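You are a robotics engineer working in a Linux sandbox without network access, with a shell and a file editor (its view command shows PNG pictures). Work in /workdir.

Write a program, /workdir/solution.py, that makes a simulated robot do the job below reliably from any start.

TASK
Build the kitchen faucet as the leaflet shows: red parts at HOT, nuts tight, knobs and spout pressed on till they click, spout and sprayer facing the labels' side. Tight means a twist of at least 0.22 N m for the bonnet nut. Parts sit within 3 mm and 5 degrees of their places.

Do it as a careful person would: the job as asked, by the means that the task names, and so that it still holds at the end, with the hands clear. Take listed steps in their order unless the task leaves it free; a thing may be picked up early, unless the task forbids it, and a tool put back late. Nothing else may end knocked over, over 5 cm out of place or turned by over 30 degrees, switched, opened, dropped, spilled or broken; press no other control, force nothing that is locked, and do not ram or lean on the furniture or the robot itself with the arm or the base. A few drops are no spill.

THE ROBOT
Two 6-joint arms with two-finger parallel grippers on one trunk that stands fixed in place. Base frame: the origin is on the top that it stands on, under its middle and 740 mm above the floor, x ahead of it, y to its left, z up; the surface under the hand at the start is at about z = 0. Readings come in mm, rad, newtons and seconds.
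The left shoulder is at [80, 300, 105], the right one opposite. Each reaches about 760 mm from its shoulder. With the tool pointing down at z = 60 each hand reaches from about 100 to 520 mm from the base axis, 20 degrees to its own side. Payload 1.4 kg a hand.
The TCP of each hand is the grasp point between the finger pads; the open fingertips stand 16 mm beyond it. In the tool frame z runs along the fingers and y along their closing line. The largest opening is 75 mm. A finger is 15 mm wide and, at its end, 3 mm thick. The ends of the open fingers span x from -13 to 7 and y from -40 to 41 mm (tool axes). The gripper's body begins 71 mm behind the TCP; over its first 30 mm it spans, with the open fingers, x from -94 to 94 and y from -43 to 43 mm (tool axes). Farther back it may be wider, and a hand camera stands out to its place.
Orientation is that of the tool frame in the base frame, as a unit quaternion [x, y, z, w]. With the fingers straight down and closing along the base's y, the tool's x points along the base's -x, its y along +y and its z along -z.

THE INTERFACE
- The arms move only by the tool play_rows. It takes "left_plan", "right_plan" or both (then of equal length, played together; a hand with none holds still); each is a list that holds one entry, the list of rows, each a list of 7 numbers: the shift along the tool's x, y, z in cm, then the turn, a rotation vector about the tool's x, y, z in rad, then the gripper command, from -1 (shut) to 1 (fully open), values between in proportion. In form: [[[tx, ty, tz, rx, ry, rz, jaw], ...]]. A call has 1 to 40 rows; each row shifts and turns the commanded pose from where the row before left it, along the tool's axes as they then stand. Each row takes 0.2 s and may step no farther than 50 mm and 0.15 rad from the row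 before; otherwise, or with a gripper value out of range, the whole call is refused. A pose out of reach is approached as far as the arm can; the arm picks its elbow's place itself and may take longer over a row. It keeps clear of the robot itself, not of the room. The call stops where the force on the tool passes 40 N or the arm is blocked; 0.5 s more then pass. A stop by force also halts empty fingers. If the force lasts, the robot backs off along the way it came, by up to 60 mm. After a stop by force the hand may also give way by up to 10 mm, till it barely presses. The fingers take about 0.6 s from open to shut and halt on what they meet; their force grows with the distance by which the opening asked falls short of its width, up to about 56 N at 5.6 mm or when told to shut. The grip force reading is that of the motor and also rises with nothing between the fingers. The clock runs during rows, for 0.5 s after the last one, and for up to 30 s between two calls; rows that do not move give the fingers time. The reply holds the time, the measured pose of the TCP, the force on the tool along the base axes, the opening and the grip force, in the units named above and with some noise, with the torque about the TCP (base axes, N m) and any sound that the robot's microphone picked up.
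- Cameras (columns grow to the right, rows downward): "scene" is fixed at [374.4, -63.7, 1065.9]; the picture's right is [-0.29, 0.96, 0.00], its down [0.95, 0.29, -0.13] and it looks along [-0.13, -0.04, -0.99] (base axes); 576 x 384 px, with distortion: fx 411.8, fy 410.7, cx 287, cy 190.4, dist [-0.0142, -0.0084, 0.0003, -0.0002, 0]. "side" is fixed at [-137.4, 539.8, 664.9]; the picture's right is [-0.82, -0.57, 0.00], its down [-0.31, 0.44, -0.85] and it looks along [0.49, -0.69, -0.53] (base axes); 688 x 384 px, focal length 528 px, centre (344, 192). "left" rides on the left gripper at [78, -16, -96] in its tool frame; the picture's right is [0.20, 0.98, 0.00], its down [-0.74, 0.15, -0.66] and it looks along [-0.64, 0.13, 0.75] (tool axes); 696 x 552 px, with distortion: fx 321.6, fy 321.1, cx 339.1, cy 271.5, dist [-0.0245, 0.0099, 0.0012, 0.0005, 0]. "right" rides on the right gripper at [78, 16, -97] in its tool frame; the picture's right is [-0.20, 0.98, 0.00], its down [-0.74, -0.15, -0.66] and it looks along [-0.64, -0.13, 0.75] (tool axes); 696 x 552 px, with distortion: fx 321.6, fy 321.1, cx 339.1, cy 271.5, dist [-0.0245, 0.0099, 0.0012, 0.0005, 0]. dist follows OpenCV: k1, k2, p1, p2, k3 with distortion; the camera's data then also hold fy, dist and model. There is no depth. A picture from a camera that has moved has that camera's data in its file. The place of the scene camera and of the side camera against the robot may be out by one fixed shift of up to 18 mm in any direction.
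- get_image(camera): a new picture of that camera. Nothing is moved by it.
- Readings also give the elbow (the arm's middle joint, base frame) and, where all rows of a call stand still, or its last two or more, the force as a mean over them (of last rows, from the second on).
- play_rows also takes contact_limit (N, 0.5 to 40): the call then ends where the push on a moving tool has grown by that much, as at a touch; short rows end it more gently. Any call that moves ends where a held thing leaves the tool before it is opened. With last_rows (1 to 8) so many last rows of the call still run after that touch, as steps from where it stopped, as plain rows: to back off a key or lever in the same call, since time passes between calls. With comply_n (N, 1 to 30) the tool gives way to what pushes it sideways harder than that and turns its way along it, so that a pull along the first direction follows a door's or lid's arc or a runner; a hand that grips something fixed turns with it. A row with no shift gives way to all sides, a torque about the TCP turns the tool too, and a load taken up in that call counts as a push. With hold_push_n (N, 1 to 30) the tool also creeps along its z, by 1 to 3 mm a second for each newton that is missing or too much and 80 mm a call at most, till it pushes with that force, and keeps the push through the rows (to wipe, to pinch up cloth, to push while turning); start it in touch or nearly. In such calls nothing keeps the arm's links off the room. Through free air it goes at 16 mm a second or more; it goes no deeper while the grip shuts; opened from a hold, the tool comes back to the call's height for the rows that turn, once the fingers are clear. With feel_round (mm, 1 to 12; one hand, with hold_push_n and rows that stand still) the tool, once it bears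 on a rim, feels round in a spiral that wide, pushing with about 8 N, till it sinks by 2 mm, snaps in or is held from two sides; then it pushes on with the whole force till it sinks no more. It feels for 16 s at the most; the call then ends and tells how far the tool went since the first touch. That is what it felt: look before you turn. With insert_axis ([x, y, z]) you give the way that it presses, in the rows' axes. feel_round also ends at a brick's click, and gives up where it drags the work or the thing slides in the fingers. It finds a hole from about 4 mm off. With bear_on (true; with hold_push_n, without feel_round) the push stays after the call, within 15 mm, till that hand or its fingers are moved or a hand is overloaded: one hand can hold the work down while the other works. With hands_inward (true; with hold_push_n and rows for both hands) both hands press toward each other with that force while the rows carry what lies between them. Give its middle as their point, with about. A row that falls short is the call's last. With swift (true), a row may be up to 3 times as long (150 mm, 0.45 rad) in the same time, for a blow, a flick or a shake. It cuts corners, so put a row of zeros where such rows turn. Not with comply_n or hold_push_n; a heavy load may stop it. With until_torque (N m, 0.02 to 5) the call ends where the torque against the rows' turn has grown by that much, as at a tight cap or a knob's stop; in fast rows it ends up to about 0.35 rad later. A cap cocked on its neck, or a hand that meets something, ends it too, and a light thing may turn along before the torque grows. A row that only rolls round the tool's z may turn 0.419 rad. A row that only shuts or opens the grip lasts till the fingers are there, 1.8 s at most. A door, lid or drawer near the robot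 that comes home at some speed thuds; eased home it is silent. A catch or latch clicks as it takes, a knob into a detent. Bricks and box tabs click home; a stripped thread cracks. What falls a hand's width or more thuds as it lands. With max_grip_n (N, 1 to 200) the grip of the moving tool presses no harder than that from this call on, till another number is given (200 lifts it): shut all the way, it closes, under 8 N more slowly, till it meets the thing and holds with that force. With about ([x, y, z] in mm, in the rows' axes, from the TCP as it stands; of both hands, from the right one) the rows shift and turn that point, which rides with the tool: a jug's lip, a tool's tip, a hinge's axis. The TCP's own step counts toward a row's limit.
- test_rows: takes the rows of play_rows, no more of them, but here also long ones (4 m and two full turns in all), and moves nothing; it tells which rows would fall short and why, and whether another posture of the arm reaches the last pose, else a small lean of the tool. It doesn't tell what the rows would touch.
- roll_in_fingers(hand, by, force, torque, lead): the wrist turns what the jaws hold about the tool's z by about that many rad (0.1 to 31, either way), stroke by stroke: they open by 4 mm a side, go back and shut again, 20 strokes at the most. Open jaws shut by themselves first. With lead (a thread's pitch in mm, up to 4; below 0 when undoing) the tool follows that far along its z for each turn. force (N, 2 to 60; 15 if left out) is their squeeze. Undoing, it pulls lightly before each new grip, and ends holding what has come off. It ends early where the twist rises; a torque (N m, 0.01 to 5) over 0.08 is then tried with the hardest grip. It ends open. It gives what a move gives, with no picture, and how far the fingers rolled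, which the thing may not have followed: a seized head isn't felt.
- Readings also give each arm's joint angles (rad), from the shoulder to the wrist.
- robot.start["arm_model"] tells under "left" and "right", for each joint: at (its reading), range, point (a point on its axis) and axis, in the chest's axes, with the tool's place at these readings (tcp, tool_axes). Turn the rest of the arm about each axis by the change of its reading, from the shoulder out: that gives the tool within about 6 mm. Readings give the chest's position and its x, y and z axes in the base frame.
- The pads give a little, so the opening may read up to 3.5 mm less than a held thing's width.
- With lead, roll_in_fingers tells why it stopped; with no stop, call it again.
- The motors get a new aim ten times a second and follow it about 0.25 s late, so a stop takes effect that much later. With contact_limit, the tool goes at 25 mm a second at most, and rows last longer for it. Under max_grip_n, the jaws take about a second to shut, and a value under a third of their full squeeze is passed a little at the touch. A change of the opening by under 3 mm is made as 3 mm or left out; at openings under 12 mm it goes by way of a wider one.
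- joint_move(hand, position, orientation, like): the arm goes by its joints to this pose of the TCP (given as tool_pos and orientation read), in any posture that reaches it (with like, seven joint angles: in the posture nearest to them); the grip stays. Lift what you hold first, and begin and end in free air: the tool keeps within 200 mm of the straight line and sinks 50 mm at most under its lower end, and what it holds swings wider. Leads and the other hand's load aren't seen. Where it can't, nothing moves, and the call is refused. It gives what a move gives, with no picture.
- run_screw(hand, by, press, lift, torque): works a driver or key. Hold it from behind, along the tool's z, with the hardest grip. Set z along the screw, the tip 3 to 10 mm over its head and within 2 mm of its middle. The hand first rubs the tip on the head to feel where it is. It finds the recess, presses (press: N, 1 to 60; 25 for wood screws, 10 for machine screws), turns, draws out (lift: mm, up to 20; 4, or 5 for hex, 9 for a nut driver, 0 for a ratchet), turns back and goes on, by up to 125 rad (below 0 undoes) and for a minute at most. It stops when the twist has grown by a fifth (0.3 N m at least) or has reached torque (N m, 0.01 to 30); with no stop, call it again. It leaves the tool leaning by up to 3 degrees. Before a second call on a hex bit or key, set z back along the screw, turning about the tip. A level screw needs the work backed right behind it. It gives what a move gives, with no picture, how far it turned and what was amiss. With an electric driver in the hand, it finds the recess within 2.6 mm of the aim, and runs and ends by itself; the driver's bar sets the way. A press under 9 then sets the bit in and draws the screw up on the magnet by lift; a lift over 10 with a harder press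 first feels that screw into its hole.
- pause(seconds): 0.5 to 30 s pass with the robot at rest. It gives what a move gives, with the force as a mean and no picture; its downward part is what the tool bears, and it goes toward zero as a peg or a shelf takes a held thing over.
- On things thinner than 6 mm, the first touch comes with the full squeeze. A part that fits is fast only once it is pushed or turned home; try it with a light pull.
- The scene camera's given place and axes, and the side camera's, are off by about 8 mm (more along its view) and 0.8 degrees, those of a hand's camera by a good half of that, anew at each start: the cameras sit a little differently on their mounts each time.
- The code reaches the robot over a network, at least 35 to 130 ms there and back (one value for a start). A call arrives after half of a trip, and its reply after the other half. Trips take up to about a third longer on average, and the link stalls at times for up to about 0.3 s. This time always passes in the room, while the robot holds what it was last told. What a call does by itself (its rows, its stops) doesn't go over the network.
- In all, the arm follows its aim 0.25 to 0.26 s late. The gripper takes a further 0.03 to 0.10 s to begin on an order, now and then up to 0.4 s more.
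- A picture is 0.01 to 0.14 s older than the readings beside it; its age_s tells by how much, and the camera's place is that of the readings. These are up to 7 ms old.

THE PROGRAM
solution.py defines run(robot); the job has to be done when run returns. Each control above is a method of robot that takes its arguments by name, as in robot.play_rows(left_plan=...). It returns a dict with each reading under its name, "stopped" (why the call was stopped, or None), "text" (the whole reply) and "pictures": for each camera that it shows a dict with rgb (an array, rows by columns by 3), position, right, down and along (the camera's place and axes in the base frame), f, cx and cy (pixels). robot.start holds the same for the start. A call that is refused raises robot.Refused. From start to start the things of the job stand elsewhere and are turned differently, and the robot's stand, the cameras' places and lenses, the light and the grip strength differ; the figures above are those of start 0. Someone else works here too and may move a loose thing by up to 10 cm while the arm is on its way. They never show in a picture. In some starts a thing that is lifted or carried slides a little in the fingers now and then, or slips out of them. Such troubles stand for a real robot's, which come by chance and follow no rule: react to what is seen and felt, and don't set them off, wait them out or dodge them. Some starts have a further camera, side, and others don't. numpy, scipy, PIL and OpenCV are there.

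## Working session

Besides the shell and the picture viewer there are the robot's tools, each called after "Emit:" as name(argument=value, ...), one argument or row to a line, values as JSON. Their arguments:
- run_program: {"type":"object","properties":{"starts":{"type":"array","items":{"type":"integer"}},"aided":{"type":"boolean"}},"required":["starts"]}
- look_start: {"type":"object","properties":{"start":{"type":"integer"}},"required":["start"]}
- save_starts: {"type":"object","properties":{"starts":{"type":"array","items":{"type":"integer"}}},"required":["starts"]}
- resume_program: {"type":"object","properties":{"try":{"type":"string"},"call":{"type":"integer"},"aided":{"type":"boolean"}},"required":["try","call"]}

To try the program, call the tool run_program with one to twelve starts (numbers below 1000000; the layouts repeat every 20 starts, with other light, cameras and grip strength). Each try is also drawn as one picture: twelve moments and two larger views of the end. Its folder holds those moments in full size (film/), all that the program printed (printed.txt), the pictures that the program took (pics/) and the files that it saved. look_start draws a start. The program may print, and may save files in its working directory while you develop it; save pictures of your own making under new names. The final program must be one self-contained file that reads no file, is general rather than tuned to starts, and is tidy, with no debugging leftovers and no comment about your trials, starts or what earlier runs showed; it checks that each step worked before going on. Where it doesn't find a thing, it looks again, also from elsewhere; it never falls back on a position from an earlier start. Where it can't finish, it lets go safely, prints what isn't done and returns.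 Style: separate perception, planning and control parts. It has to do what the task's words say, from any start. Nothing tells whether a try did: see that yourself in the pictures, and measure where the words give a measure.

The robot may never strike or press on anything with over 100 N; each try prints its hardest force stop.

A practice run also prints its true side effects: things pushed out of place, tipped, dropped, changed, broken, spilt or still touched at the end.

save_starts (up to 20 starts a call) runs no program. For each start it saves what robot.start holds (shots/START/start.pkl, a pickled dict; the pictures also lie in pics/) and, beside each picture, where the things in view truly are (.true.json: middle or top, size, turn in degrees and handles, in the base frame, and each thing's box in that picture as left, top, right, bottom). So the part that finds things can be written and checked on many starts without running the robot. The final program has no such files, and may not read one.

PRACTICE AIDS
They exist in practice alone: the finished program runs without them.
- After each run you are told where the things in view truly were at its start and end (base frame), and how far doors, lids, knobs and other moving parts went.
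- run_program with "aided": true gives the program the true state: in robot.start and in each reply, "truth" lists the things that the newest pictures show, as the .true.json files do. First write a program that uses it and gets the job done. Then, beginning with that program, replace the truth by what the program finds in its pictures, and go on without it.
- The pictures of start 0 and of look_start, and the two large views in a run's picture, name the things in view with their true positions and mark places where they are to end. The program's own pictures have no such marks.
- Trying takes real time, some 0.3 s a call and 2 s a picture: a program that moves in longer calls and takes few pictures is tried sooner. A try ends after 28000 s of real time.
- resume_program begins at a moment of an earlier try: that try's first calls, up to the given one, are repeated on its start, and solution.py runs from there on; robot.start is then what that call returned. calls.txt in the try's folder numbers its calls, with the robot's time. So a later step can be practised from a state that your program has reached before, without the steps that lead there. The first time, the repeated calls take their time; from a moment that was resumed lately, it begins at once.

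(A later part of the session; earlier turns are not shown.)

Emit:
run_program(
  starts=[3],
  aided=true,
)

```text
start 3: the program ran to its end; ended at 15 s after 18 calls; force stops 0; side effects: none; picture: runs/003_start3/film.png
truly, at the start (base frame, mm): deck plate middle [183.0, -95.0, 13.0], turned -136.0 degrees; red cartridge middle [355.0, 224.0, 27.0], turned 99.0 degrees; blue cartridge middle [210.0, 213.0, 27.0], turned -21.0 degrees; spout ring middle [195.0, -291.0, 8.0], turned 132.0 degrees; side sprayer middle [289.0, -357.0, 60.0], turned 148.0 degrees; bonnet nut middle [274.0, 262.0, 6.0], turned 23.0 degrees; red knob middle [316.0, 120.0, 19.0], turned 88.0 degrees; bonnet nut middle [191.0, 156.0, 6.0], turned -161.0 degrees; blue knob middle [440.0, 251.0, 19.0], turned 20.0 degrees; spout middle [387.0, -250.0, 100.0], turned -178.0 degrees; parts holder middle [334.0, -313.0, 15.0], turned -88.0 degrees; panel cover middle [295.0, 395.0, 30.0], turned -180.0 degrees; cover rest middle [295.0, 395.0, 9.0], turned -90.0 degrees; faucet leaflet middle [564.0, -47.0, 133.0], turned -90.0 degrees; panel leaflet middle [564.0, 670.0, 133.0], turned -90.0 degrees
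truly, at the end (base frame, mm): deck plate middle [183.0, -95.0, 13.0], turned -136.0 degrees; red cartridge middle [355.0, 224.0, 27.0], turned 99.0 degrees; blue cartridge middle [210.0, 213.0, 27.0], turned -21.0 degrees; spout ring middle [195.0, -291.0, 8.0], turned 132.0 degrees; side sprayer middle [289.0, -357.0, 60.0], turned 148.0 degrees; bonnet nut middle [274.0, 262.0, 6.0], turned 23.0 degrees; red knob middle [316.0, 120.0, 19.0], turned 88.0 degrees; bonnet nut middle [191.0, 156.0, 6.0], turned -161.0 degrees; blue knob middle [440.0, 251.0, 19.0], turned 20.0 degrees; spout middle [387.0, -250.0, 100.0], turned -178.0 degrees; faucet leaflet middle [564.0, -47.0, 133.0], turned -90.0 degrees; panel cover middle [295.0, 395.0, 30.0], turned -180.0 degrees; cover rest middle [295.0, 395.0, 9.0], turned -90.0 degrees; parts holder middle [334.0, -313.0, 15.0], turned -88.0 degrees; panel leaflet middle [564.0, 670.0, 133.0], turned -90.0 degrees

[438.6, 39.3, 153.6] [0.0, 0.885, 0.003, 0.466] [-1.7, -1.3, -0.3] 15.0
{'stopped': None, 'text': 'right hand would fall short: row 1 (row 1: the arm is stretched; short by 141.0 mm and 0.0 rad; no clear posture reaches the last pose from here)', 'right hand would fall short': 'row 1 (row 1: the arm is stretched; short by 141.0 mm and 0.0 rad; no clear posture reaches the last pose from here)', 'truth': [{'name': 'deck plate', 'centre': [183.0, -95.0, 13.0], 'size': [258.0, 54.0, 25.0], 'yaw': -136.0, 'tilt': 0, 'foot_top_z': [0.0, 26.0]}, {'name': 'red cartridge', 'centre': [355.0, 224.0, 27.0], 'size': [26.0, 20.0, 54.0], 'yaw': 99.0, 'tilt': 0, 'foot_top_z': [0.0, 54.0]}, {'name': 'blue cartridge', 'centre': [210.0, 213.0, 27.0], 'size': [26.0, 20.0, 54.0], 'yaw': -21.0, 'tilt': 0, 'foot_top_z': [0.0, 54.0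]}, {'name': 'spout ring', 'centre': [195.0, -291.0, 8.0], 'size': [42.0, 42.0, 15.0], 'yaw': 132.0, 'tilt': 0, 'foot_top_z': [0.0, 15.0]}, {'name': 'side sprayer', 'centre': [289.0, -357.0, 60.0], 'size': [34.0, 49.0, 120.0], 'yaw': 148.0, 'tilt': 0, 'foot_top_z': [0.0, 120.0]}, {'name': 'bonnet nut', 'centre': [274.0, 262.0, 6.0], 'size': [35.0, 35.0, 12.0], 'yaw': 23.0, 'tilt': 0, 'foot_top_z': [0.0, 12.0]}, {'name': 'red knob', 'centre': [316.0, 120.0, 19.0], 'size': [47.0, 47.0, 37.0], 'yaw': 88.0, 'tilt': 0, 'foot_top_z': [0.0, 37.0]}, {'name': 'bonnet nut', 'centre': [191.0, 156.0, 6.0], 'size': [35.0, 35.0, 12.0], 'yaw': -161.0, 'tilt': 0, 'foot_top_z': [0.0, 12.0]}, {'name': 'blue knob', 'centre': [440.0, 251.0, 19.0], 'size': [47.0, 47.0, 37.0], 'yaw': 20.0, 'tilt': 0, 'foot_top_z': [0.0, 37.0]}, {'name': 'spout', 'centre': [387.0, -250.0, 100.0], 'size': [27.0, 145.0, 191.0], 'yaw': -178.0, 'tilt': 1, 'foot_top_z': [3.0, 198.0]}, {'name': 'faucet leaflet', 'centre': [564.0, -47.0, 133.0], 'size': [420.0, 193.0, 265.0], 'yaw': -90.0, 'tilt': 0, 'foot_top_z': [0.0, 265.0]}, {'name': 'panel cover', 'centre': [295.0, 395.0, 30.0], 'size': [242.0, 160.0, 24.0], 'yaw': -180.0, 'tilt': 0, 'foot_top_z': [18.0, 42.0]}, {'name': 'cover rest', 'centre': [295.0, 395.0, 9.0], 'size': [110.0, 236.0, 18.0], 'yaw': -90.0, 'tilt': 0, 'foot_top_z': [0.0, 18.0]}, {'name': 'parts holder', 'centre': [334.0, -313.0, 15.0], 'size': [70.0, 170.0, 30.0], 'yaw': -88.0, 'tilt': 0, 'foot_top_z': [0.0, 30.0]}, {'name': 'panel leaflet', 'centre': [564.0, 670.0, 133.0], 'size': [420.0, 193.0, 265.0], 'yaw': -90.0, 'tilt': 0, 'foot_top_z': [0.0, 265.0]}], 'pictures': {}}
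```

```bash
cd /workdir; ls runs/003_start3 runs/003_start3/pics; cut -c1-400 runs/003_start3/printed.txt; cat runs/003_start3/calls.txt | cut -c1-200
```

```text
runs/003_start3:
calls.txt
film
film.png
log.pkl
pics
printed.txt
solution.py

runs/003_start3/pics:
000_left.json
000_left.png
000_right.json
000_right.png
000_scene.json
000_scene.png
000_side.json
000_side.png
004_right.json
004_right.png
007_right.json
007_right.png
009_right.json
009_right.png
011_right.json
011_right.png
013_right.json
013_right.png
016_right.json
016_right.png
/workdir/runs/003_start3 ['.link', 'solution.py', 'printed.txt', 'pics']
['Refused', 'start']
left [397, 295, 250] 0 0 -> [  5.5   0.3 -99.2] [-0.46 -1.49  0.  ] None [] [-1.8, 0.3, -1.6] 0.47
clock: 1.0
left_tool_pos: [402.5, 295.3, 150.8]
left_orientation: [0.0, 1.0, -0.004, 0.013]
left_force: [-1.8, 0.3, -1.6]
left_wrist_torque: [0.0, -0.13, 0.02]
left_finger_gap: 74.9
left_finger_force: 0.1
left_joint angles: [0.009, 0.442, 0.0, 1.176, 1.499, 1.564, 0.01]
left_elbow: [192.9, 298.9, 343.9]
left hand out of reach, approached as far as the arm can: row 2 (row 2: joint 4 at its end (1 is at the shoulder); short by 15.0 mm and 0.0 rad)
right_tool_pos: [380.0, -407.3, 126.8]
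right_orientation: [0.006, 1.0, 0.003, -0.009]
right_force: [-0.1, 0.8, 0.3]
right_wrist_torque: [0.0, 0.0, -0.01]
right_finger_gap: 74.9
right_finger_force: 0.1
right_joint angles: [-0.29, 0.442, 0.0, 1.279, 1.44, 1.569, -0.278]
right_elbow: [187.0, -338.0, 344.0]
left joints allow a turn about the tool's z of: [2.094, -2.094]
chest position: [-0.0, 0.1, 105.0]
chest axes: [[1.0, 0.0, 0.0], [0.0, 1.0, 0.0], [0.0, 0.0, 1.0]]
right [380, -407, 300] 0 0 -> [ 1.00e-01 -3.00e-01 -1.49e+02] [ 0.23  0.46 -0.69] None [] [1.2, -0.2, 1.3] 0.42
right [330, -50, 300] 0 30 -> [  15.2 -119.6  -49.3] [0.64 9.72 0.29] None [] [0.1, -1.0, -1.9] 1.05
shot right 0.8792333602905273
taken
dict_keys(['stopped', 'text', 'taken', 'truth', 'pictures'])
right [430, -50, 260] 0 45 -> [-2.9 -3.1 -1.8] [-0.53  0.95 -0.22] None [] [-2.7, -3.0, -3.6] 2.35
shot right 0.8293976783752441
right [470, 40, 230] 0 55 -> [2.3 0.4 1.4] [ 0.62 -0.54 -0.19] None [] [3.5, 3.0, 0.6] 0.6
shot right 0.6466584205627441
right [470, -120, 230] 0 55 -> [ 2.2  4.3 -2.6] [-0.2  -0.03 -0.11] None [] [2.6, 2.2, 0.8] 0.74
shot right 0.8612875938415527
right [440, -120, 150] 0 55 -> [ 1.9 -2.6  0.7] [-0.37  0.23  0.46] None [] [1.7, 0.7, 1.0] 0.49
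shot right 0.8867285251617432
right [440, 40, 150] 0 55 -> [-1.3 -0.9  3.4] [ 0.3  -0.54  0.16] None [] [-2.8, -3.1, -1.2] 0.69
shot right 1.1155264377593994
[438.6, 39.2, 153.5] [0.0, 0.885, 0.003, 0.466] [-1.3, -2.7, -0.6] 13.5
[438.6, 39.3, 153.5] [0.0, 0.885, 0.003, 0.466] [-0.8, -1.4, -0.6] 14.2
[438.6, 39.3, 153.6] [0.0, 0.885, 0.003, 0.466] [-1.7, -1.3, -0.3] 15.0
{'stopped': None, 'text': 'right hand would fall short: row 1 (row 1: the arm is stretched; short by 141.0 mm and 0.0 rad; no clear posture reaches the last pose from here)', 'right hand would fall short': 'row 1 (row 1: the arm is stretched; short by 141.0 mm and 0.0 rad; no clear posture reaches the last pose from here)', 'truth': [{'name': 'deck plate', 'centre': [183.0, -95.0, 13.0], 'size': [
1 1.0 s play_rows
2 2.0 s play_rows
3 4.5 s play_rows
4 4.6 s get_image
5 6.2 s play_rows
6 6.3 s get_image
7 7.7 s play_rows
8 7.7 s get_image
9 9.5 s play_rows
10 9.6 s get_image
11 10.8 s play_rows
12 10.8 s get_image
13 12.6 s play_rows
14 12.7 s get_image
15 13.5 s play_rows
16 14.2 s play_rows
17 15.0 s play_rows
18 15.1 s test_rows
```

```bash
cd /workdir; cat > mont.py <<'EOF'
import sys,cv2,numpy as np
# usage: mont.py out cols scale [rot] files...
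out=sys.argv[1]; cols=int(sys.argv[2]); sc=float(sys.argv[3]); fs=sys.argv[4:]
rot=False
if fs[0]=='rot': rot=True; fs=fs[1:]
ims=[]
for f in fs:
    i=cv2.imread(f)
    if rot: i=i[::-1,::-1].copy()
    i=cv2.resize(i,None,fx=sc,fy=sc,interpolation=cv2.INTER_CUBIC if sc>1 else cv2.INTER_AREA)
    cv2.putText(i,f.split('/')[-1],(4,14),0,0.5,(0,255,255),1); ims.append(i)
H=max(i.shape[0] for i in ims);W=max(i.shape[1] for i in ims)
ims=[cv2.copyMakeBorder(i,0,H-i.shape[0],0,W-i.shape[1],0) for i in ims]
while len(ims)%cols: ims.append(np.zeros_like(ims[0]))
cv2.imwrite(out,np.vstack([np.hstack(ims[k:k+cols]) for k in range(0,len(ims),cols)]))
EOF
python3 mont.py tmp/a.png 2 1 rot runs/003_start3/pics/0{04,07,09,11,13,16}_right.png
```

```text
(no output)
```

View /workdir/tmp/a.png

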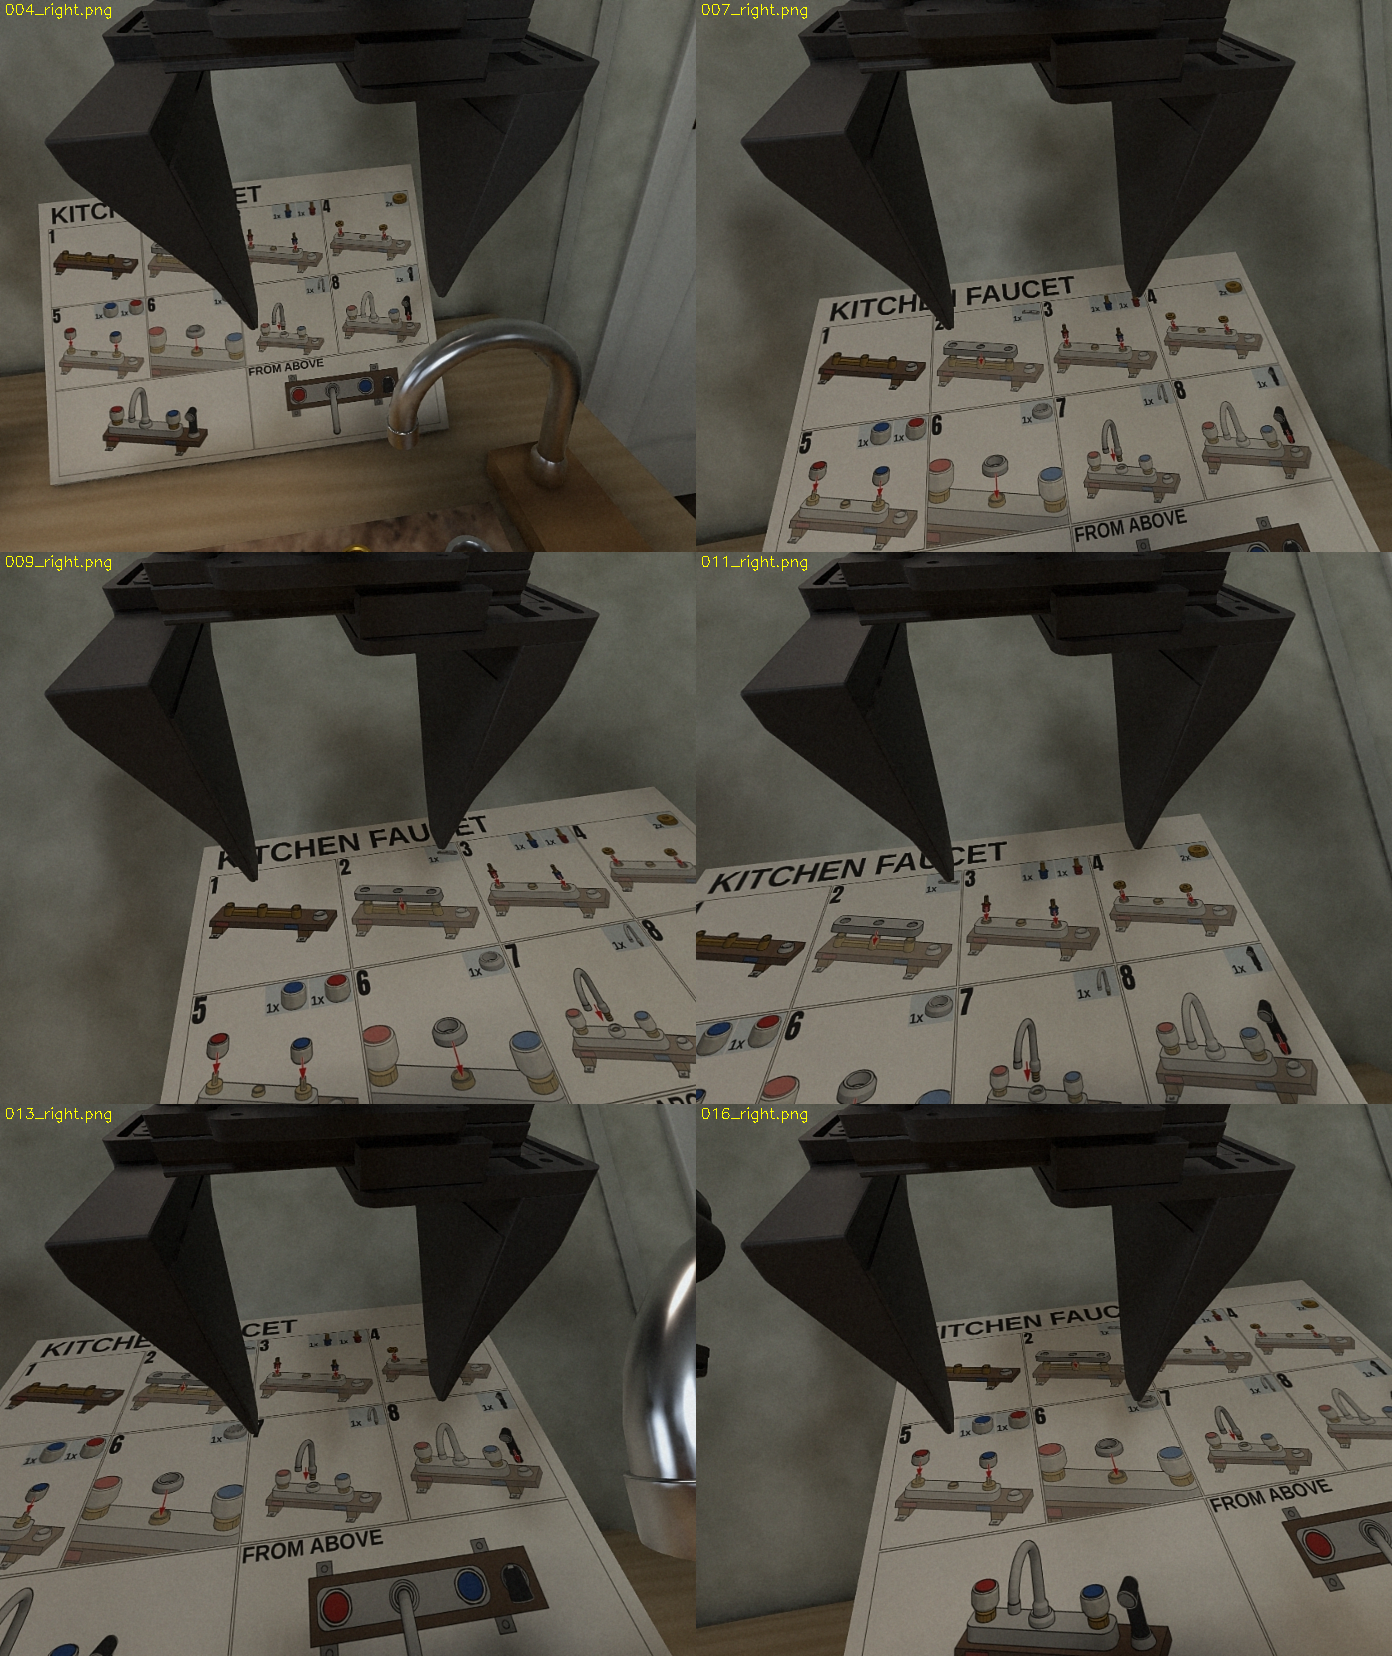

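```bash
cd /workdir
cat > tmp/k.py <<'EOF'
import pickle,numpy as np
from scipy.spatial.transform import Rotation as Rot
np.set_printoptions(precision=2,suppress=True,linewidth=200)
def fk(m,q):
    R=np.eye(3);t=np.zeros(3)
    for a,p,q0,qq in zip(m['axis'],m['point'],m['at'],q):
        r=Rot.from_rotvec(np.array(a)*(qq-q0)).as_matrix(); p=np.array(p)
        t=t+R@(p-r@p); R=R@r
    return R@np.array(m['tcp'])+t, R@np.array(m['tool_axes']).T
for s in (0,3,5,15):
  d=pickle.load(open(f'shots/{s}/start.pkl','rb'))
  for h in ('left','right'):
    m=d['arm_model'][h]
    q=[0,0,0,np.pi/2,np.pi/2,np.pi/2,0]
    R=np.eye(3);t=np.zeros(3);P=[];A=[]
    for a,p,q0,qq in zip(m['axis'],m['point'],m['at'],q):
        P.append(R@np.array(p)+t);A.append(R@np.array(a))
        r=Rot.from_rotvec(np.array(a)*(qq-q0)).as_matrix(); p=np.array(p)
        t=t+R@(p-r@p); R=R@r
    print(s,h,np.array(P).round(1).tolist(),np.array(A).round(3).tolist(),fk(m,q)[0],fk(m,q)[1].round(3).tolist())
d=pickle.load(open(f'shots/3/start.pkl','rb'))
L=pickle.load(open('runs/003_start3/log.pkl','rb'))
for r in L:
    if 'right_tool_pos' in r:
        p,R=fk(d['arm_model']['right'],r['right_joint angles'])
        print(p+[0,0,105]-r['right_tool_pos'],np.degrees((Rot.from_matrix(R)*Rot.from_quat(r['right_orientation']).inv()).as_rotvec()),r['right_joint angles'])
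        last=r
    else:
        c=r['pictures']['right'];R=Rot.from_quat(last['right_orientation']).as_matrix()
        print('   cam',R.T@(c['position']-last['right_tool_pos']),(R.T@np.array([c['right'],c['down'],c['along']]).T).T.round(3).tolist())
for s in range(8):
    d=pickle.load(open(f'shots/{s}/start.pkl','rb'))
    for h in ('left','right'):
        c=d['pictures'][h];R=Rot.from_quat(d[h+'_orientation']).as_matrix()
        print(s,h,R.T@(c['position']-d[h+'_tool_pos']),(R.T@np.array([c['right'],c['down'],c['along']]).T).T.round(3).tolist(),c['f'],c['cx'],c['cy'],c['rgb'].shape)
EOF
python3 tmp/k.py
```

```text
0 left [[60.0, 300.0, -40.9], [80.0, 300.0, 0.0], [80.0, 300.0, 0.0], [80.0, 300.0, 264.0], [325.0, 300.0, 324.1], [364.5, 300.0, 250.1], [325.0, 300.0, 214.8]] [[0.0, 0.0, -1.0], [-0.0, 1.0, 0.0], [0.0, 0.0, 0.0], [-0.0, 1.0, -0.0], [-0.0, 1.0, -0.0], [1.0, 0.0, 0.0], [-0.0, 0.0, 1.0]] [281.02 299.99  83.78] [[-1.0, -0.0, 0.0], [-0.0, 1.0, -0.0], [-0.0, -0.0, -1.0]]
0 right [[60.0, -300.0, -40.9], [80.0, -299.9, 0.0], [80.0, -299.9, 0.0], [80.0, -300.0, 264.1], [325.0, -300.0, 324.1], [364.5, -300.0, 250.0], [324.9, -300.0, 214.7]] [[0.0, 0.0, 1.0], [0.0, 1.0, 0.0], [0.0, 0.0, 0.0], [0.0, 1.0, -0.0], [0.0, 1.0, -0.0], [-1.0, 0.0, -0.0], [0.0, 0.0, -1.0]] [ 281.   -300.02   83.71] [[-1.0, -0.0, 0.0], [-0.0, 1.0, 0.0], [-0.0, 0.0, -1.0]]
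3 left [[60.0, 300.0, -40.9], [80.0, 300.0, 0.0], [80.0, 300.0, 0.0], [79.9, 300.0, 264.1], [325.0, 299.9, 324.0], [364.5, 300.0, 250.0], [325.0, 300.0, 214.8]] [[0.0, 0.0, -1.0], [-0.0, 1.0, 0.0], [0.0, 0.0, 0.0], [-0.0, 1.0, 0.0], [-0.0, 1.0, 0.0], [1.0, -0.0, 0.0], [-0.0, -0.0, 1.0]] [281.02 299.97  83.71] [[-1.0, 0.0, 0.0], [0.0, 1.0, 0.0], [-0.0, 0.0, -1.0]]
3 right [[60.0, -300.0, -40.9], [80.0, -300.0, 0.0], [80.0, -300.0, 0.0], [80.0, -300.0, 264.0], [325.0, -300.0, 324.0], [364.5, -300.0, 250.1], [325.0, -300.0, 214.7]] [[0.0, 0.0, 1.0], [-0.0, 1.0, 0.0], [0.0, 0.0, 0.0], [-0.0, 1.0, 0.0], [-0.0, 1.0, 0.0], [-1.0, -0.0, 0.0], [0.0, 0.0, -1.0]] [ 281.01 -299.97   83.74] [[-1.0, -0.0, 0.0], [-0.0, 1.0, 0.0], [0.0, 0.0, -1.0]]
5 left [[60.0, 300.0, -40.9], [80.0, 300.0, 0.0], [80.0, 300.0, 0.0], [80.0, 300.0, 264.0], [325.1, 299.9, 324.0], [364.5, 300.0, 250.1], [325.0, 300.0, 214.8]] [[0.0, 0.0, -1.0], [0.0, 1.0, 0.0], [0.0, 0.0, 0.0], [0.0, 1.0, -0.0], [0.0, 1.0, 0.0], [1.0, -0.0, -0.0], [0.0, -0.0, 1.0]] [281.01 300.03  83.68] [[-1.0, -0.0, -0.0], [0.0, 1.0, 0.0], [0.0, 0.0, -1.0]]
5 right [[60.0, -300.0, -40.9], [80.0, -300.0, 0.0], [80.0, -300.0, 0.0], [80.0, -299.9, 264.0], [324.9, -300.0, 324.1], [364.5, -300.0, 250.0], [325.0, -300.0, 214.7]] [[0.0, 0.0, 1.0], [-0.0, 1.0, 0.0], [0.0, 0.0, 0.0], [-0.0, 1.0, 0.0], [-0.0, 1.0, 0.0], [-1.0, 0.0, 0.0], [0.0, -0.0, -1.0]] [ 280.97 -300.02   83.71] [[-1.0, -0.0, 0.0], [-0.0, 1.0, -0.0], [-0.0, -0.0, -1.0]]
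15 left [[60.0, 300.0, -40.9], [80.0, 300.0, 0.0], [80.0, 300.0, 0.0], [80.0, 300.0, 264.1], [324.9, 300.0, 324.0], [364.4, 300.0, 250.0], [325.0, 300.0, 214.7]] [[0.0, 0.0, -1.0], [-0.0, 1.0, 0.0], [0.0, 0.0, 0.0], [-0.0, 1.0, -0.0], [-0.0, 1.0, -0.0], [1.0, 0.0, 0.0], [-0.0, 0.0, 1.0]] [281.03 300.04  83.73] [[-1.0, 0.0, 0.0], [0.0, 1.0, -0.0], [-0.0, -0.0, -1.0]]
15 right [[60.0, -300.0, -40.9], [80.0, -300.0, 0.0], [80.0, -300.0, 0.0], [80.0, -300.0, 264.0], [325.0, -300.0, 324.1], [364.5, -300.0, 250.1], [325.0, -300.0, 214.8]] [[0.0, 0.0, 1.0], [0.0, 1.0, 0.0], [0.0, 0.0, 0.0], [0.0, 1.0, -0.0], [0.0, 1.0, 0.0], [-1.0, 0.0, 0.0], [-0.0, 0.0, -1.0]] [ 281.04 -299.99   83.74] [[-1.0, 0.0, -0.0], [0.0, 1.0, 0.0], [0.0, 0.0, -1.0]]
[-0.24 -0.35  0.07] [0.07 0.01 0.  ] [-0.29, 0.442, 0.0, 1.279, 1.44, 1.569, -0.278]
[-0.1   0.37  0.2 ] [-0.01 -0.08  0.  ] [-0.288, 0.445, 0.0, 1.175, 1.529, 1.569, -0.276]
[ 0.07 -0.17 -0.02] [-0.01  0.01 -0.05] [0.445, 0.134, 0.0, 1.157, 1.524, 1.71, 0.421]
   cam [ 78.16  16.66 -95.85] [[-0.204, 0.979, -0.001], [-0.739, -0.154, -0.656], [-0.642, -0.133, 0.755]]
[ 0.34 -0.02 -0.53] [-0.1  -0.07 -0.07] [0.721, 0.344, 0.0, 0.997, 1.178, 2.058, 0.562]
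   cam [ 78.39  17.21 -95.39] [[-0.203, 0.979, 0.001], [-0.738, -0.153, -0.657], [-0.643, -0.134, 0.754]]
[ 0.44 -0.16  0.18] [ 0.08 -0.1  -0.02] [0.846, 0.583, 0.0, 0.866, 0.92, 2.234, 0.578]
   cam [ 77.51  17.88 -95.09] [[-0.207, 0.978, -0.003], [-0.735, -0.158, -0.66], [-0.646, -0.135, 0.752]]
[ 0.15 -0.05  0.13] [0.02 0.05 0.03] [0.55, 0.103, 0.0, 1.555, 0.602, 2.016, 0.337]
   cam [ 77.99  17.   -95.71] [[-0.204, 0.979, -0.0], [-0.74, -0.154, -0.655], [-0.641, -0.133, 0.756]]
[ 0.15 -0.03 -0.41] [-0.03 -0.01 -0.08] [0.579, -0.005, 0.0, 1.972, 0.304, 2.033, 0.351]
   cam [ 78.    17.03 -95.21] [[-0.204, 0.979, 0.0], [-0.738, -0.153, -0.657], [-0.643, -0.134, 0.754]]
[-0.33  0.23  0.16] [ 0.04  0.05 -0.03] [0.904, 0.424, 0.0, 1.414, 0.567, 2.271, 0.625]
   cam [ 77.87  16.89 -95.81] [[-0.204, 0.979, 0.001], [-0.74, -0.153, -0.655], [-0.641, -0.135, 0.755]]
0 left [ 78.17 -16.98 -96.64] [[0.202, 0.979, -0.003], [-0.74, 0.15, -0.656], [-0.642, 0.135, 0.755]] 321.6 339.1 271.5 (552, 696, 3)
0 right [ 77.98  16.98 -95.9 ] [[-0.204, 0.979, -0.0], [-0.739, -0.154, -0.655], [-0.642, -0.133, 0.755]] 321.6 339.1 271.5 (552, 696, 3)
1 left [ 76.4  -16.62 -94.45] [[0.203, 0.979, -0.001], [-0.74, 0.153, -0.655], [-0.641, 0.134, 0.756]] 321.6 339.1 271.5 (552, 696, 3)
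1 right [ 77.9   16.91 -95.54] [[-0.201, 0.98, 0.002], [-0.74, -0.151, -0.656], [-0.642, -0.133, 0.755]] 321.6 339.1 271.5 (552, 696, 3)
2 left [ 78.36 -16.88 -96.61] [[0.203, 0.979, -0.0], [-0.739, 0.153, -0.657], [-0.643, 0.133, 0.754]] 321.6 339.1 271.5 (552, 696, 3)
2 right [ 77.66  16.86 -95.88] [[-0.202, 0.979, 0.001], [-0.739, -0.152, -0.657], [-0.643, -0.133, 0.754]] 321.6 339.1 271.5 (552, 696, 3)
3 left [ 78.2  -16.63 -96.67] [[0.202, 0.979, -0.0], [-0.74, 0.153, -0.655], [-0.642, 0.133, 0.755]] 321.6 339.1 271.5 (552, 696, 3)
3 right [ 78.03  16.65 -95.51] [[-0.203, 0.979, -0.002], [-0.739, -0.155, -0.656], [-0.643, -0.132, 0.755]] 321.6 339.1 271.5 (552, 696, 3)
4 left [ 78.26 -16.78 -96.37] [[0.202, 0.979, -0.001], [-0.739, 0.152, -0.656], [-0.643, 0.133, 0.755]] 321.6 339.1 271.5 (552, 696, 3)
4 right [ 77.89  16.87 -95.56] [[-0.203, 0.979, -0.0], [-0.738, -0.153, -0.657], [-0.643, -0.133, 0.754]] 321.6 339.1 271.5 (552, 696, 3)
5 left [ 78.14 -16.89 -96.8 ] [[0.203, 0.979, -0.0], [-0.738, 0.153, -0.657], [-0.643, 0.133, 0.754]] 321.6 339.1 271.5 (552, 696, 3)
5 right [ 77.73  16.95 -95.85] [[-0.204, 0.979, 0.0], [-0.739, -0.154, -0.656], [-0.642, -0.134, 0.755]] 321.6 339.1 271.5 (552, 696, 3)
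6 left [ 77.99 -16.83 -96.6 ] [[0.203, 0.979, 0.001], [-0.737, 0.154, -0.658], [-0.644, 0.133, 0.753]] 321.6 339.1 271.5 (552, 696, 3)
6 right [ 78.11  16.99 -95.47] [[-0.203, 0.979, 0.001], [-0.737, -0.153, -0.658], [-0.644, -0.134, 0.753]] 321.6 339.1 271.5 (552, 696, 3)
7 left [ 78.04 -16.89 -96.5 ] [[0.202, 0.979, -0.001], [-0.74, 0.152, -0.656], [-0.642, 0.134, 0.755]] 321.6 339.1 271.5 (552, 696, 3)
7 right [ 78.23  17.12 -95.2 ] [[-0.205, 0.979, 0.0], [-0.739, -0.155, -0.655], [-0.641, -0.135, 0.755]] 321.6 339.1 271.5 (552, 696, 3)
```

```bash
cd /workdir; mkdir -p dev; cat > dev/kin.py <<'EOF'
import numpy as np
from scipy.spatial.transform import Rotation as Rot
DOWN = np.diag([-1.0, 1.0, -1.0])
LO=np.array([-2.583,-1.536,0.035,-1.536,0.035,-2.059]); HI=np.array([3.019,2.059,3.054,1.536,3.107,2.059])
def Rz(a): return Rot.from_euler('z',a,degrees=True).as_matrix()
def Ry(a): return Rot.from_euler('y',a,degrees=True).as_matrix()
def Rx(a): return Rot.from_euler('x',a,degrees=True).as_matrix()
def ori(yaw,pitch=0,lean=0): return Rz(yaw)@Rx(lean)@Ry(-pitch)@DOWN
FORE=np.hypot(245,60); FA=np.arctan2(60,245)
def ik(h,p,R):
    """canonical (right-arm sign) joints: yaw, shoulder, elbow, wrist pitch, wrist yaw, roll"""
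    y0=300 if h=='left' else -300
    W=p-44*R[:,0]-166.3*R[:,2]
    q1=np.arctan2(W[1]-y0,W[0]-60)
    c,s=np.cos(q1),np.sin(q1)
    Rl=np.array([[c,s,0],[-s,c,0],[0,0,1]])@R
    z=Rl[:,2]
    th=np.arctan2(z[0],-z[2])   # forward tilt from straight down
    q5=np.pi/2-np.arcsin(np.clip(z[1],-1,1))
    r=np.hypot(W[1]-y0,W[0]-60)-20-74*np.sin(th); hh=W[2]-105+74*np.cos(th)
    D=np.hypot(r,hh)
    ca=(264**2+D*D-FORE**2)/(2*264*D)
    if abs(ca)>1: return None
    q2=np.arctan2(r,hh)-np.arccos(ca)
    er,eh=r-264*np.sin(q2),hh-264*np.cos(q2)
    fp=np.arctan2(er,eh)+FA
    q3=fp-q2
    q4=np.pi-fp-th
    a6=np.array([np.cos(th),0,np.sin(th)])
    x=Rl[:,0]
    q6=np.arctan2(np.dot(np.cross(-a6,x),z),np.dot(-a6,x))
    return np.array([q1,q2,q3,q4,q5,q6])
def margin(q):
    return -1 if q is None else min((q-LO).min(),(HI-q).min())
def fk(h,q):
    y0=300 if h=='left' else -300
    q1,q2,q3,q4,q5,q6=q
    fp=q2+q3; th=np.pi-fp-q4
    r=20+264*np.sin(q2)+FORE*np.sin(fp-FA)+74*np.sin(th); z=105+264*np.cos(q2)+FORE*np.cos(fp-FA)-74*np.cos(th)
    W=np.array([60+r*np.cos(q1),y0+r*np.sin(q1),z])
    R=Rz(np.degrees(q1))@Ry(-np.degrees(th))@Rx(90-np.degrees(q5))@DOWN@Rz(np.degrees(q6))
    return W+44*R[:,0]+166.3*R[:,2],R
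if __name__=='__main__':
    import pickle
    np.set_printoptions(precision=3,suppress=True,linewidth=200)
    for r in pickle.load(open('/workdir/runs/003_start3/log.pkl','rb'))[-6:]:
        if 'right_tool_pos' in r:
          for h in ('left','right'):
            p=np.array(r[h+'_tool_pos']);R=Rot.from_quat(r[h+'_orientation']).as_matrix()
            q=ik(h,p,R);print(h,q,r[h+'_joint angles'],fk(h,q)[0]-p,abs(fk(h,q)[1]-R).max())
    for pitch in (0,10,20,30,45):
      print('pitch',pitch)
      for roll in (0,45,90,115):
        row=[]
        for r in (150,200,250,300,350,400,450,500,550,600):
            zs=[z for z in range(0,400,5) if margin(ik('right',np.array([60+r,-300,z]),ori(roll,pitch)))>0]
            row.append((min(zs),max(zs)) if zs else None)
        print('  yaw',roll,row)
EOF
python3 dev/kin.py
```

```text
left [-0.009  0.443  1.174  1.499  1.579 -0.009] [0.009, 0.443, 0.0, 1.175, 1.497, 1.564, 0.01] [-0.  0.  0.] 2.220446049250313e-16
right [0.551 0.102 1.557 0.6   2.017 0.337] [0.55, 0.103, 0.0, 1.555, 0.602, 2.016, 0.337] [-0. -0.  0.] 3.3306690738754696e-16
left [-0.009  0.443  1.174  1.499  1.579 -0.009] [0.009, 0.443, 0.0, 1.175, 1.497, 1.564, 0.01] [-0.  0.  0.] 2.220446049250313e-16
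right [ 0.579 -0.006  1.971  0.305  2.031  0.35 ] [0.579, -0.005, 0.0, 1.972, 0.304, 2.033, 0.351] [0. 0. 0.] 5.069729358542219e-16
left [-0.009  0.444  1.172  1.5    1.577 -0.012] [0.009, 0.443, 0.0, 1.173, 1.497, 1.564, 0.01] [0. 0. 0.] 2.220446049250313e-16
right [0.903 0.424 1.415 0.564 2.271 0.623] [0.904, 0.424, 0.0, 1.414, 0.567, 2.271, 0.625] [0. 0. 0.] 2.7842311789427754e-16
pitch 0
  yaw 0 [(0, 165), (0, 175), (0, 175), (0, 165), (0, 145), (0, 110), (0, 50), None, None, None]
  yaw 45 [(0, 165), (0, 175), (0, 175), (0, 170), (0, 150), (0, 120), (0, 65), None, None, None]
  yaw 90 [(0, 155), (0, 170), (0, 175), (0, 175), (0, 165), (0, 140), (0, 100), (0, 35), None, None]
  yaw 115 [(0, 145), (0, 165), (0, 175), (0, 175), (0, 170), (0, 150), (0, 120), (0, 65), None, None]
pitch 10
  yaw 0 [(0, 195), (0, 210), (0, 215), (0, 210), (0, 195), (0, 170), (0, 125), (0, 45), None, None]
  yaw 45 [(0, 180), (0, 200), (0, 205), (0, 200), (0, 185), (0, 160), (0, 120), (0, 45), None, None]
  yaw 90 [(0, 150), (0, 165), (0, 175), (0, 175), (0, 160), (0, 140), (0, 100), (0, 35), None, None]
  yaw 115 [(0, 130), (0, 145), (0, 155), (0, 155), (0, 145), (0, 120), (0, 85), (0, 20), None, None]
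pitch 20
  yaw 0 [(0, 225), (0, 245), (0, 255), (0, 255), (0, 250), (0, 225), (0, 190), (0, 135), (0, 25), None]
  yaw 45 [(0, 200), (0, 220), (0, 230), (0, 230), (0, 220), (0, 200), (0, 170), (0, 110), None, None]
  yaw 90 [(0, 135), (0, 155), (0, 165), (0, 165), (0, 155), (0, 135), (0, 95), (0, 30), None, None]
  yaw 115 [None, None, None, None, None, None, None, None, None, None]
pitch 30
  yaw 0 [(0, 265), (0, 290), (0, 300), (0, 305), (0, 300), (0, 280), (0, 250), (0, 200), (0, 130), (0, 10)]
  yaw 45 [(0, 205), (0, 240), (0, 255), (0, 260), (0, 255), (0, 240), (0, 210), (0, 165), (0, 75), None]
  yaw 90 [(0, 115), (0, 140), (0, 155), (0, 155), (0, 145), (0, 125), (0, 85), (0, 20), None, None]
  yaw 115 [None, None, None, None, None, None, None, None, None, None]
pitch 45
  yaw 0 [(0, 330), (0, 360), (0, 370), (0, 375), (0, 370), (0, 355), (0, 330), (0, 290), (0, 240), (0, 170)]
  yaw 45 [(0, 185), (0, 255), (0, 295), (0, 310), (0, 310), (0, 300), (0, 275), (0, 235), (0, 170), (0, 75)]
  yaw 90 [None, None, (0, 120), (0, 125), (0, 115), (0, 95), (0, 60), None, None, None]
  yaw 115 [None, None, None, None, None, None, None, None, None, None]
```

```bash
cd /workdir; cat > dev/ex.py <<'EOF'
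import pickle, numpy as np, time
from kin import *
np.set_printoptions(precision=2,suppress=True,linewidth=200)
class Ex:
    def __init__(s,robot):
        s.r=robot; s.last=robot.start; s.log=[]; s.jaw={'left':1.,'right':1.}; s.truth=robot.start.get('truth')
    def pose(s,h):
        return np.array(s.last[h+'_tool_pos'],float), Rot.from_quat(s.last[h+'_orientation']).as_matrix()
    def note(s,r,kind,**k):
        if 'left_tool_pos' in r: s.last=r
        if r.get('truth'): s.truth=r['truth']
        s.log.append(dict(kind=kind,reply=r,**k)); return r
    def rows(s,poses,jaw):
        out=[]
        for (p0,R0),(p1,R1) in zip(poses,poses[1:]):
            out.append([*map(float,R0.T@(p1-p0)/10),*map(float,Rot.from_matrix(R0.T@R1).as_rotvec()),jaw])
        return out
    def line(s,a,b,step=30.,ang=0.12):
        (p0,R0),(p1,R1)=a,b
        rv=Rot.from_matrix(R0.T@R1).as_rotvec()
        n=max(1,int(np.ceil(max(np.linalg.norm(p1-p0)/step,np.linalg.norm(rv)/ang))))
        return [(p0+(p1-p0)*i/n,R0@Rot.from_rotvec(rv*i/n).as_matrix()) for i in range(n+1)]
    def play(s,h,rows,**k):
        for i in range(0,len(rows),40):
            r=s.note(s.r.play_rows(**{h+'_plan':[rows[i:i+40]]},**k),'rows',h=h,rows=rows[i:i+40])
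            if r['stopped']: print('STOP',r['stopped']); break
        return r
    def go(s,h,p,R=None,step=30.,quiet=False,**k):
        a=s.pose(h); p=np.array(p,float); R=a[1] if R is None else R
        P=s.line(a,(p,R),step)
        m=min(margin(ik(h,*x)) for x in P[1:])
        if m<0:
            q0,q1=ik(h,*a),ik(h,p,R)
            if margin(q1)<0: print('unreachable',h,p,q1); return None
            n=int(max(np.abs(q1-q0).max()/0.05,2)); P=[a]+[fk(h,q0+(q1-q0)*i/n) for i in range(1,n+1)]
        r=s.play(h,s.rows(P,s.jaw[h]),**k)
        p2,R2=s.pose(h)
        if not quiet: print(h,p,'err',p2-p,np.degrees(Rot.from_matrix(R2@R.T).as_rotvec()),'F',r[h+'_force'],'gap',r[h+'_finger_gap'])
        return r
    def grip(s,h,mm,**k):
        s.jaw[h]=float(np.clip(mm/37.5-1,-1,1))
        r=s.play(h,[[0,0,0,0,0,0,s.jaw[h]]],**k); print('grip',mm,r[h+'_finger_gap'],r[h+'_finger_force']); return r
    def shot(s,c,tag=''):
        r=s.r.get_image(camera=c)
        s.note(r,'pic',cam=c,tag=tag,state={k:v for k,v in s.last.items() if k!='pictures'}); return r['pictures'][c]
    def thing(s,name,k=0): return [t for t in s.truth if t['name']==name][k]
    def save(s): pickle.dump(s.log,open('log.pkl','wb'))
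EOF
cat > solution.py <<'EOF'
import sys; sys.path.insert(0,'/workdir/dev')
from ex import *
def run(robot):
    e=Ex(robot)
    try: body(e)
    finally: e.save()
def body(e):
    h='left'
    e.go(h,[330,300,150],ori(0,5))
    p,R=e.pose(h)
    for k in range(8):
        e.play(h,[[*map(float,R.T@np.array([0,0.1,0])),0,0,0,1]]); print('step+y',e.pose(h)[0]-p,e.last[h+'_force'])
    for k in range(12):
        e.play(h,[[*map(float,R.T@np.array([0,-0.1,0])),0,0,0,1]]); print('step-y',e.pose(h)[0]-p,e.last[h+'_force'])
    for k in range(8):
        e.play(h,[[*map(float,R.T@np.array([0.1,0,0])),0,0,0,1]]); print('step+x',e.pose(h)[0]-p,e.last[h+'_force'])
    for k in range(12):
        e.play(h,[[*map(float,R.T@np.array([0,0,-0.1])),0,0,0,1]]); print('step-z',e.pose(h)[0]-p,e.last[h+'_force'])
    h='right'
    e.go(h,[380,-240,150],ori(0,5))
    views=[((380,-220,150),0,5,0),((330,-220,150),0,0,0),((330,-150,150),0,0,0),((330,-150,110),0,0,0),((380,-120,130),0,0,0),((380,-120,130),45,0,0),((380,-120,130),90,0,0),((380,-120,140),130,0,0),
      ((380,-120,130),60,0,0),((380,-120,150),20,25,0),((330,-150,130),20,45,0),((300,-200,110),0,45,0),((300,-200,200),0,30,0),((380,-200,250),0,30,0),((280,-150,150),0,0,0),((250,-100,120),30,0,0),((300,0,120),40,0,0),((349,22,110),40,0,0),((349,22,110),80,0,0),((400,-20,140),40,20,0),
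      ((380,-120,130),0,0,0),((380,-170,120),-30,0,0),((380,-170,120),-60,0,0),((380,-220,150),0,5,0),((380,-220,150),0,10,15),((380,-220,150),0,10,-15),((380,-220,150),0,5,0)]
    for p,y,t,l in views:
        if e.go(h,p,ori(y,t,l)): e.shot(h)
    e.shot('scene'); e.shot('side')
    e.go(h,[300,-260,150],ori(0,5))
    h='left'
    views=[((330,150,130),-20,0,0),((363,127,80),-20,0,0),((349,22,110),-40,0,0),((349,22,110),-80,0,0),((400,0,140),-40,20,0),((320,-20,120),-40,0,0),((350,-80,140),-50,20,0),((300,0,90),-30,45,0),((250,62,70),-30,0,0),((250,0,150),-30,0,0),((330,100,220),-20,30,0),((349,22,110),-40,0,0)]
    for p,y,t,l in views:
        if e.go(h,p,ori(y,t,l)): e.shot(h)
EOF
```

```text
(no output)
```

Emit:
run_program(
  starts=[0],
  aided=true,
)

```text
start 0: the program ran to its end; ended at 98 s after 115 calls; force stops 0; side effects: none; picture: runs/004_start0/film.png
truly, at the start (base frame, mm): deck plate middle [219.0, -155.0, 13.0], turned 130.0 degrees; red cartridge middle [63.0, -55.0, 27.0], turned 13.0 degrees; blue cartridge middle [349.0, 22.0, 27.0], turned -97.0 degrees; spout ring middle [233.0, -355.0, 8.0], turned -36.0 degrees; side sprayer middle [457.0, -458.0, 60.0], turned 77.0 degrees; bonnet nut middle [249.0, 62.0, 6.0], turned -86.0 degrees; red knob middle [441.0, -144.0, 19.0], turned -178.0 degrees; bonnet nut middle [363.0, 127.0, 6.0], turned -76.0 degrees; blue knob middle [452.0, 14.0, 19.0], turned 61.0 degrees; spout middle [352.0, -420.0, 101.0], turned 162.0 degrees; panel cover middle [345.0, 245.0, 30.0], turned -180.0 degrees; cover rest middle [345.0, 245.0, 9.0], turned -90.0 degrees; faucet leaflet middle [615.0, -228.0, 133.0], turned -91.0 degrees; parts holder middle [281.0, -461.0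, 15.0], turned -108.0 degrees; panel leaflet middle [614.0, 520.0, 133.0], turned -90.0 degrees
truly, at the end (base frame, mm): deck plate middle [219.0, -155.0, 13.0], turned 130.0 degrees; red cartridge middle [63.0, -55.0, 27.0], turned 13.0 degrees; blue cartridge middle [349.0, 22.0, 27.0], turned -97.0 degrees; spout ring middle [233.0, -355.0, 8.0], turned -36.0 degrees; side sprayer middle [457.0, -458.0, 60.0], turned 77.0 degrees; bonnet nut middle [249.0, 62.0, 6.0], turned -86.0 degrees; red knob middle [441.0, -144.0, 19.0], turned -178.0 degrees; bonnet nut middle [363.0, 127.0, 6.0], turned -76.0 degrees; blue knob middle [452.0, 14.0, 19.0], turned 61.0 degrees; spout middle [352.0, -420.0, 101.0], turned 162.0 degrees; cover rest middle [345.0, 245.0, 9.0], turned -90.0 degrees; panel cover middle [345.0, 245.0, 30.0], turned -180.0 degrees; parts holder middle [281.0, -461.0, 15.0], turned -108.0 degrees; faucet leaflet middle [615.0, -228.0, 133.0], turned -91.0 degrees
gap 75.0
right [ 300. -200.  200.] err [-2.4 -2.4 -4.4] [-0.69  0.09 -0.54] F [-2.0, -0.4, -1.6] gap 75.0
right [ 380. -200.  250.] err [-0.1  1.4  0.3] [ 0.25  0.2  -0.05] F [-1.2, -0.7, -3.2] gap 75.0
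right [ 280. -150.  150.] err [ 2.2 -2.2  3.3] [ 0.11 -0.92  0.57] F [0.0, 0.3, 0.9] gap 75.0
right [ 250. -100.  120.] err [ 0.4  0.7 -0.3] [-0.15  0.55 -0.57] F [0.2, 1.4, 1.2] gap 75.0
right [300.   0. 120.] err [-2.1 -0.5 -1.6] [ 0.28  0.23 -0.23] F [-2.5, -2.2, -2.0] gap 75.0
unreachable right [349.  22. 110.] None
unreachable right [349.  22. 110.] [ 0.89  0.96  0.46  1.72  1.57 -0.51]
right [400. -20. 140.] err [ 0.6  1.8 -6.9] [-1.07  0.97  0.29] F [-0.6, -0.8, -0.3] gap 75.0
right [ 380. -120.  130.] err [1.5 1.6 0.8] [ 0.46 -0.8   0.57] F [2.7, 1.1, 1.9] gap 75.0
right [ 380. -170.  120.] err [-1.9  1.  -0.2] [-0.04  0.72  0.2 ] F [3.8, 0.9, 0.8] gap 75.0
right [ 380. -170.  120.] err [-0.2 -0.4  0.1] [ 0.24 -0.27 -0.16] F [-0.2, -0.7, -0.5] gap 75.0
right [ 380. -220.  150.] err [-1.6 -0.6 -0.7] [ 0.02  0.19 -0.46] F [-0.1, 1.2, -0.8] gap 75.0
right [ 380. -220.  150.] err [ 1.5 -1.1  1.8] [-0.47 -0.06 -0.01] F [1.7, -0.8, 0.1] gap 75.0
right [ 380. -220.  150.] err [-2.6 -0.4  2.1] [ 0.8  -0.72  0.24] F [-3.3, -2.4, -2.3] gap 75.0
right [ 380. -220.  150.] err [ 0.3  0.1 -0.1] [-0.44 -0.16 -0.48] F [-1.6, 0.1, -1.8] gap 75.0
right [ 300. -260.  150.] err [ 3.   0.7 -1.8] [-0.36  0.64  0.33] F [2.0, 0.8, 1.3] gap 75.0
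left [330. 150. 130.] err [-1.   0.6 -0.6] [ 0.21 -0.15 -0.04] F [-3.1, 2.5, -1.8] gap 75.0
left [363. 127.  80.] err [ 0.   2.3 -0.2] [ 0.06  0.34 -0.15] F [-2.2, 1.1, -1.1] gap 75.0
left [349.  22. 110.] err [ 2.7 -0.9  1.9] [-0.63 -0.38  0.85] F [-3.6, 3.5, -2.2] gap 75.0
left [349.  22. 110.] err [ 0.5 -1.5 -7.5] [1.09 0.58 0.14] F [4.4, -3.5, 2.0] gap 75.0
left [400.   0. 140.] err [-3.8 -4.   0.7] [-0.04  0.44 -1.41] F [0.8, -0.7, -0.2] gap 75.0
unreachable left [320. -20. 120.] [-0.87  0.84  0.66  1.65  1.57 -0.17]
left [350. -80. 140.] err [3.9 2.  8.3] [-0.93 -0.92  0.18] F [1.4, -0.1, 0.2] gap 75.0
left [300.   0.  90.] err [ 0.2  1.2 -3.6] [0.98 0.47 0.11] F [0.5, -1.2, 0.0] gap 75.0
left [250.  62.  70.] err [-4.8 -0.2  1.1] [-0.51 -0.57  0.34] F [-1.7, 1.8, -0.3] gap 75.0
unreachable left [250.   0. 150.] [-0.95  0.51  1.09  1.55  1.57 -0.43]
left [330. 100. 220.] err [ 1.3 -2.5 -7.6] [ 0.15  1.28 -0.17] F [0.1, -0.6, 0.8] gap 75.0
left [349.  22. 110.] err [4.6 3.9 8.5] [-0.3  -1.84  0.74] F [-3.4, 2.6, -1.1] gap 75.0
```

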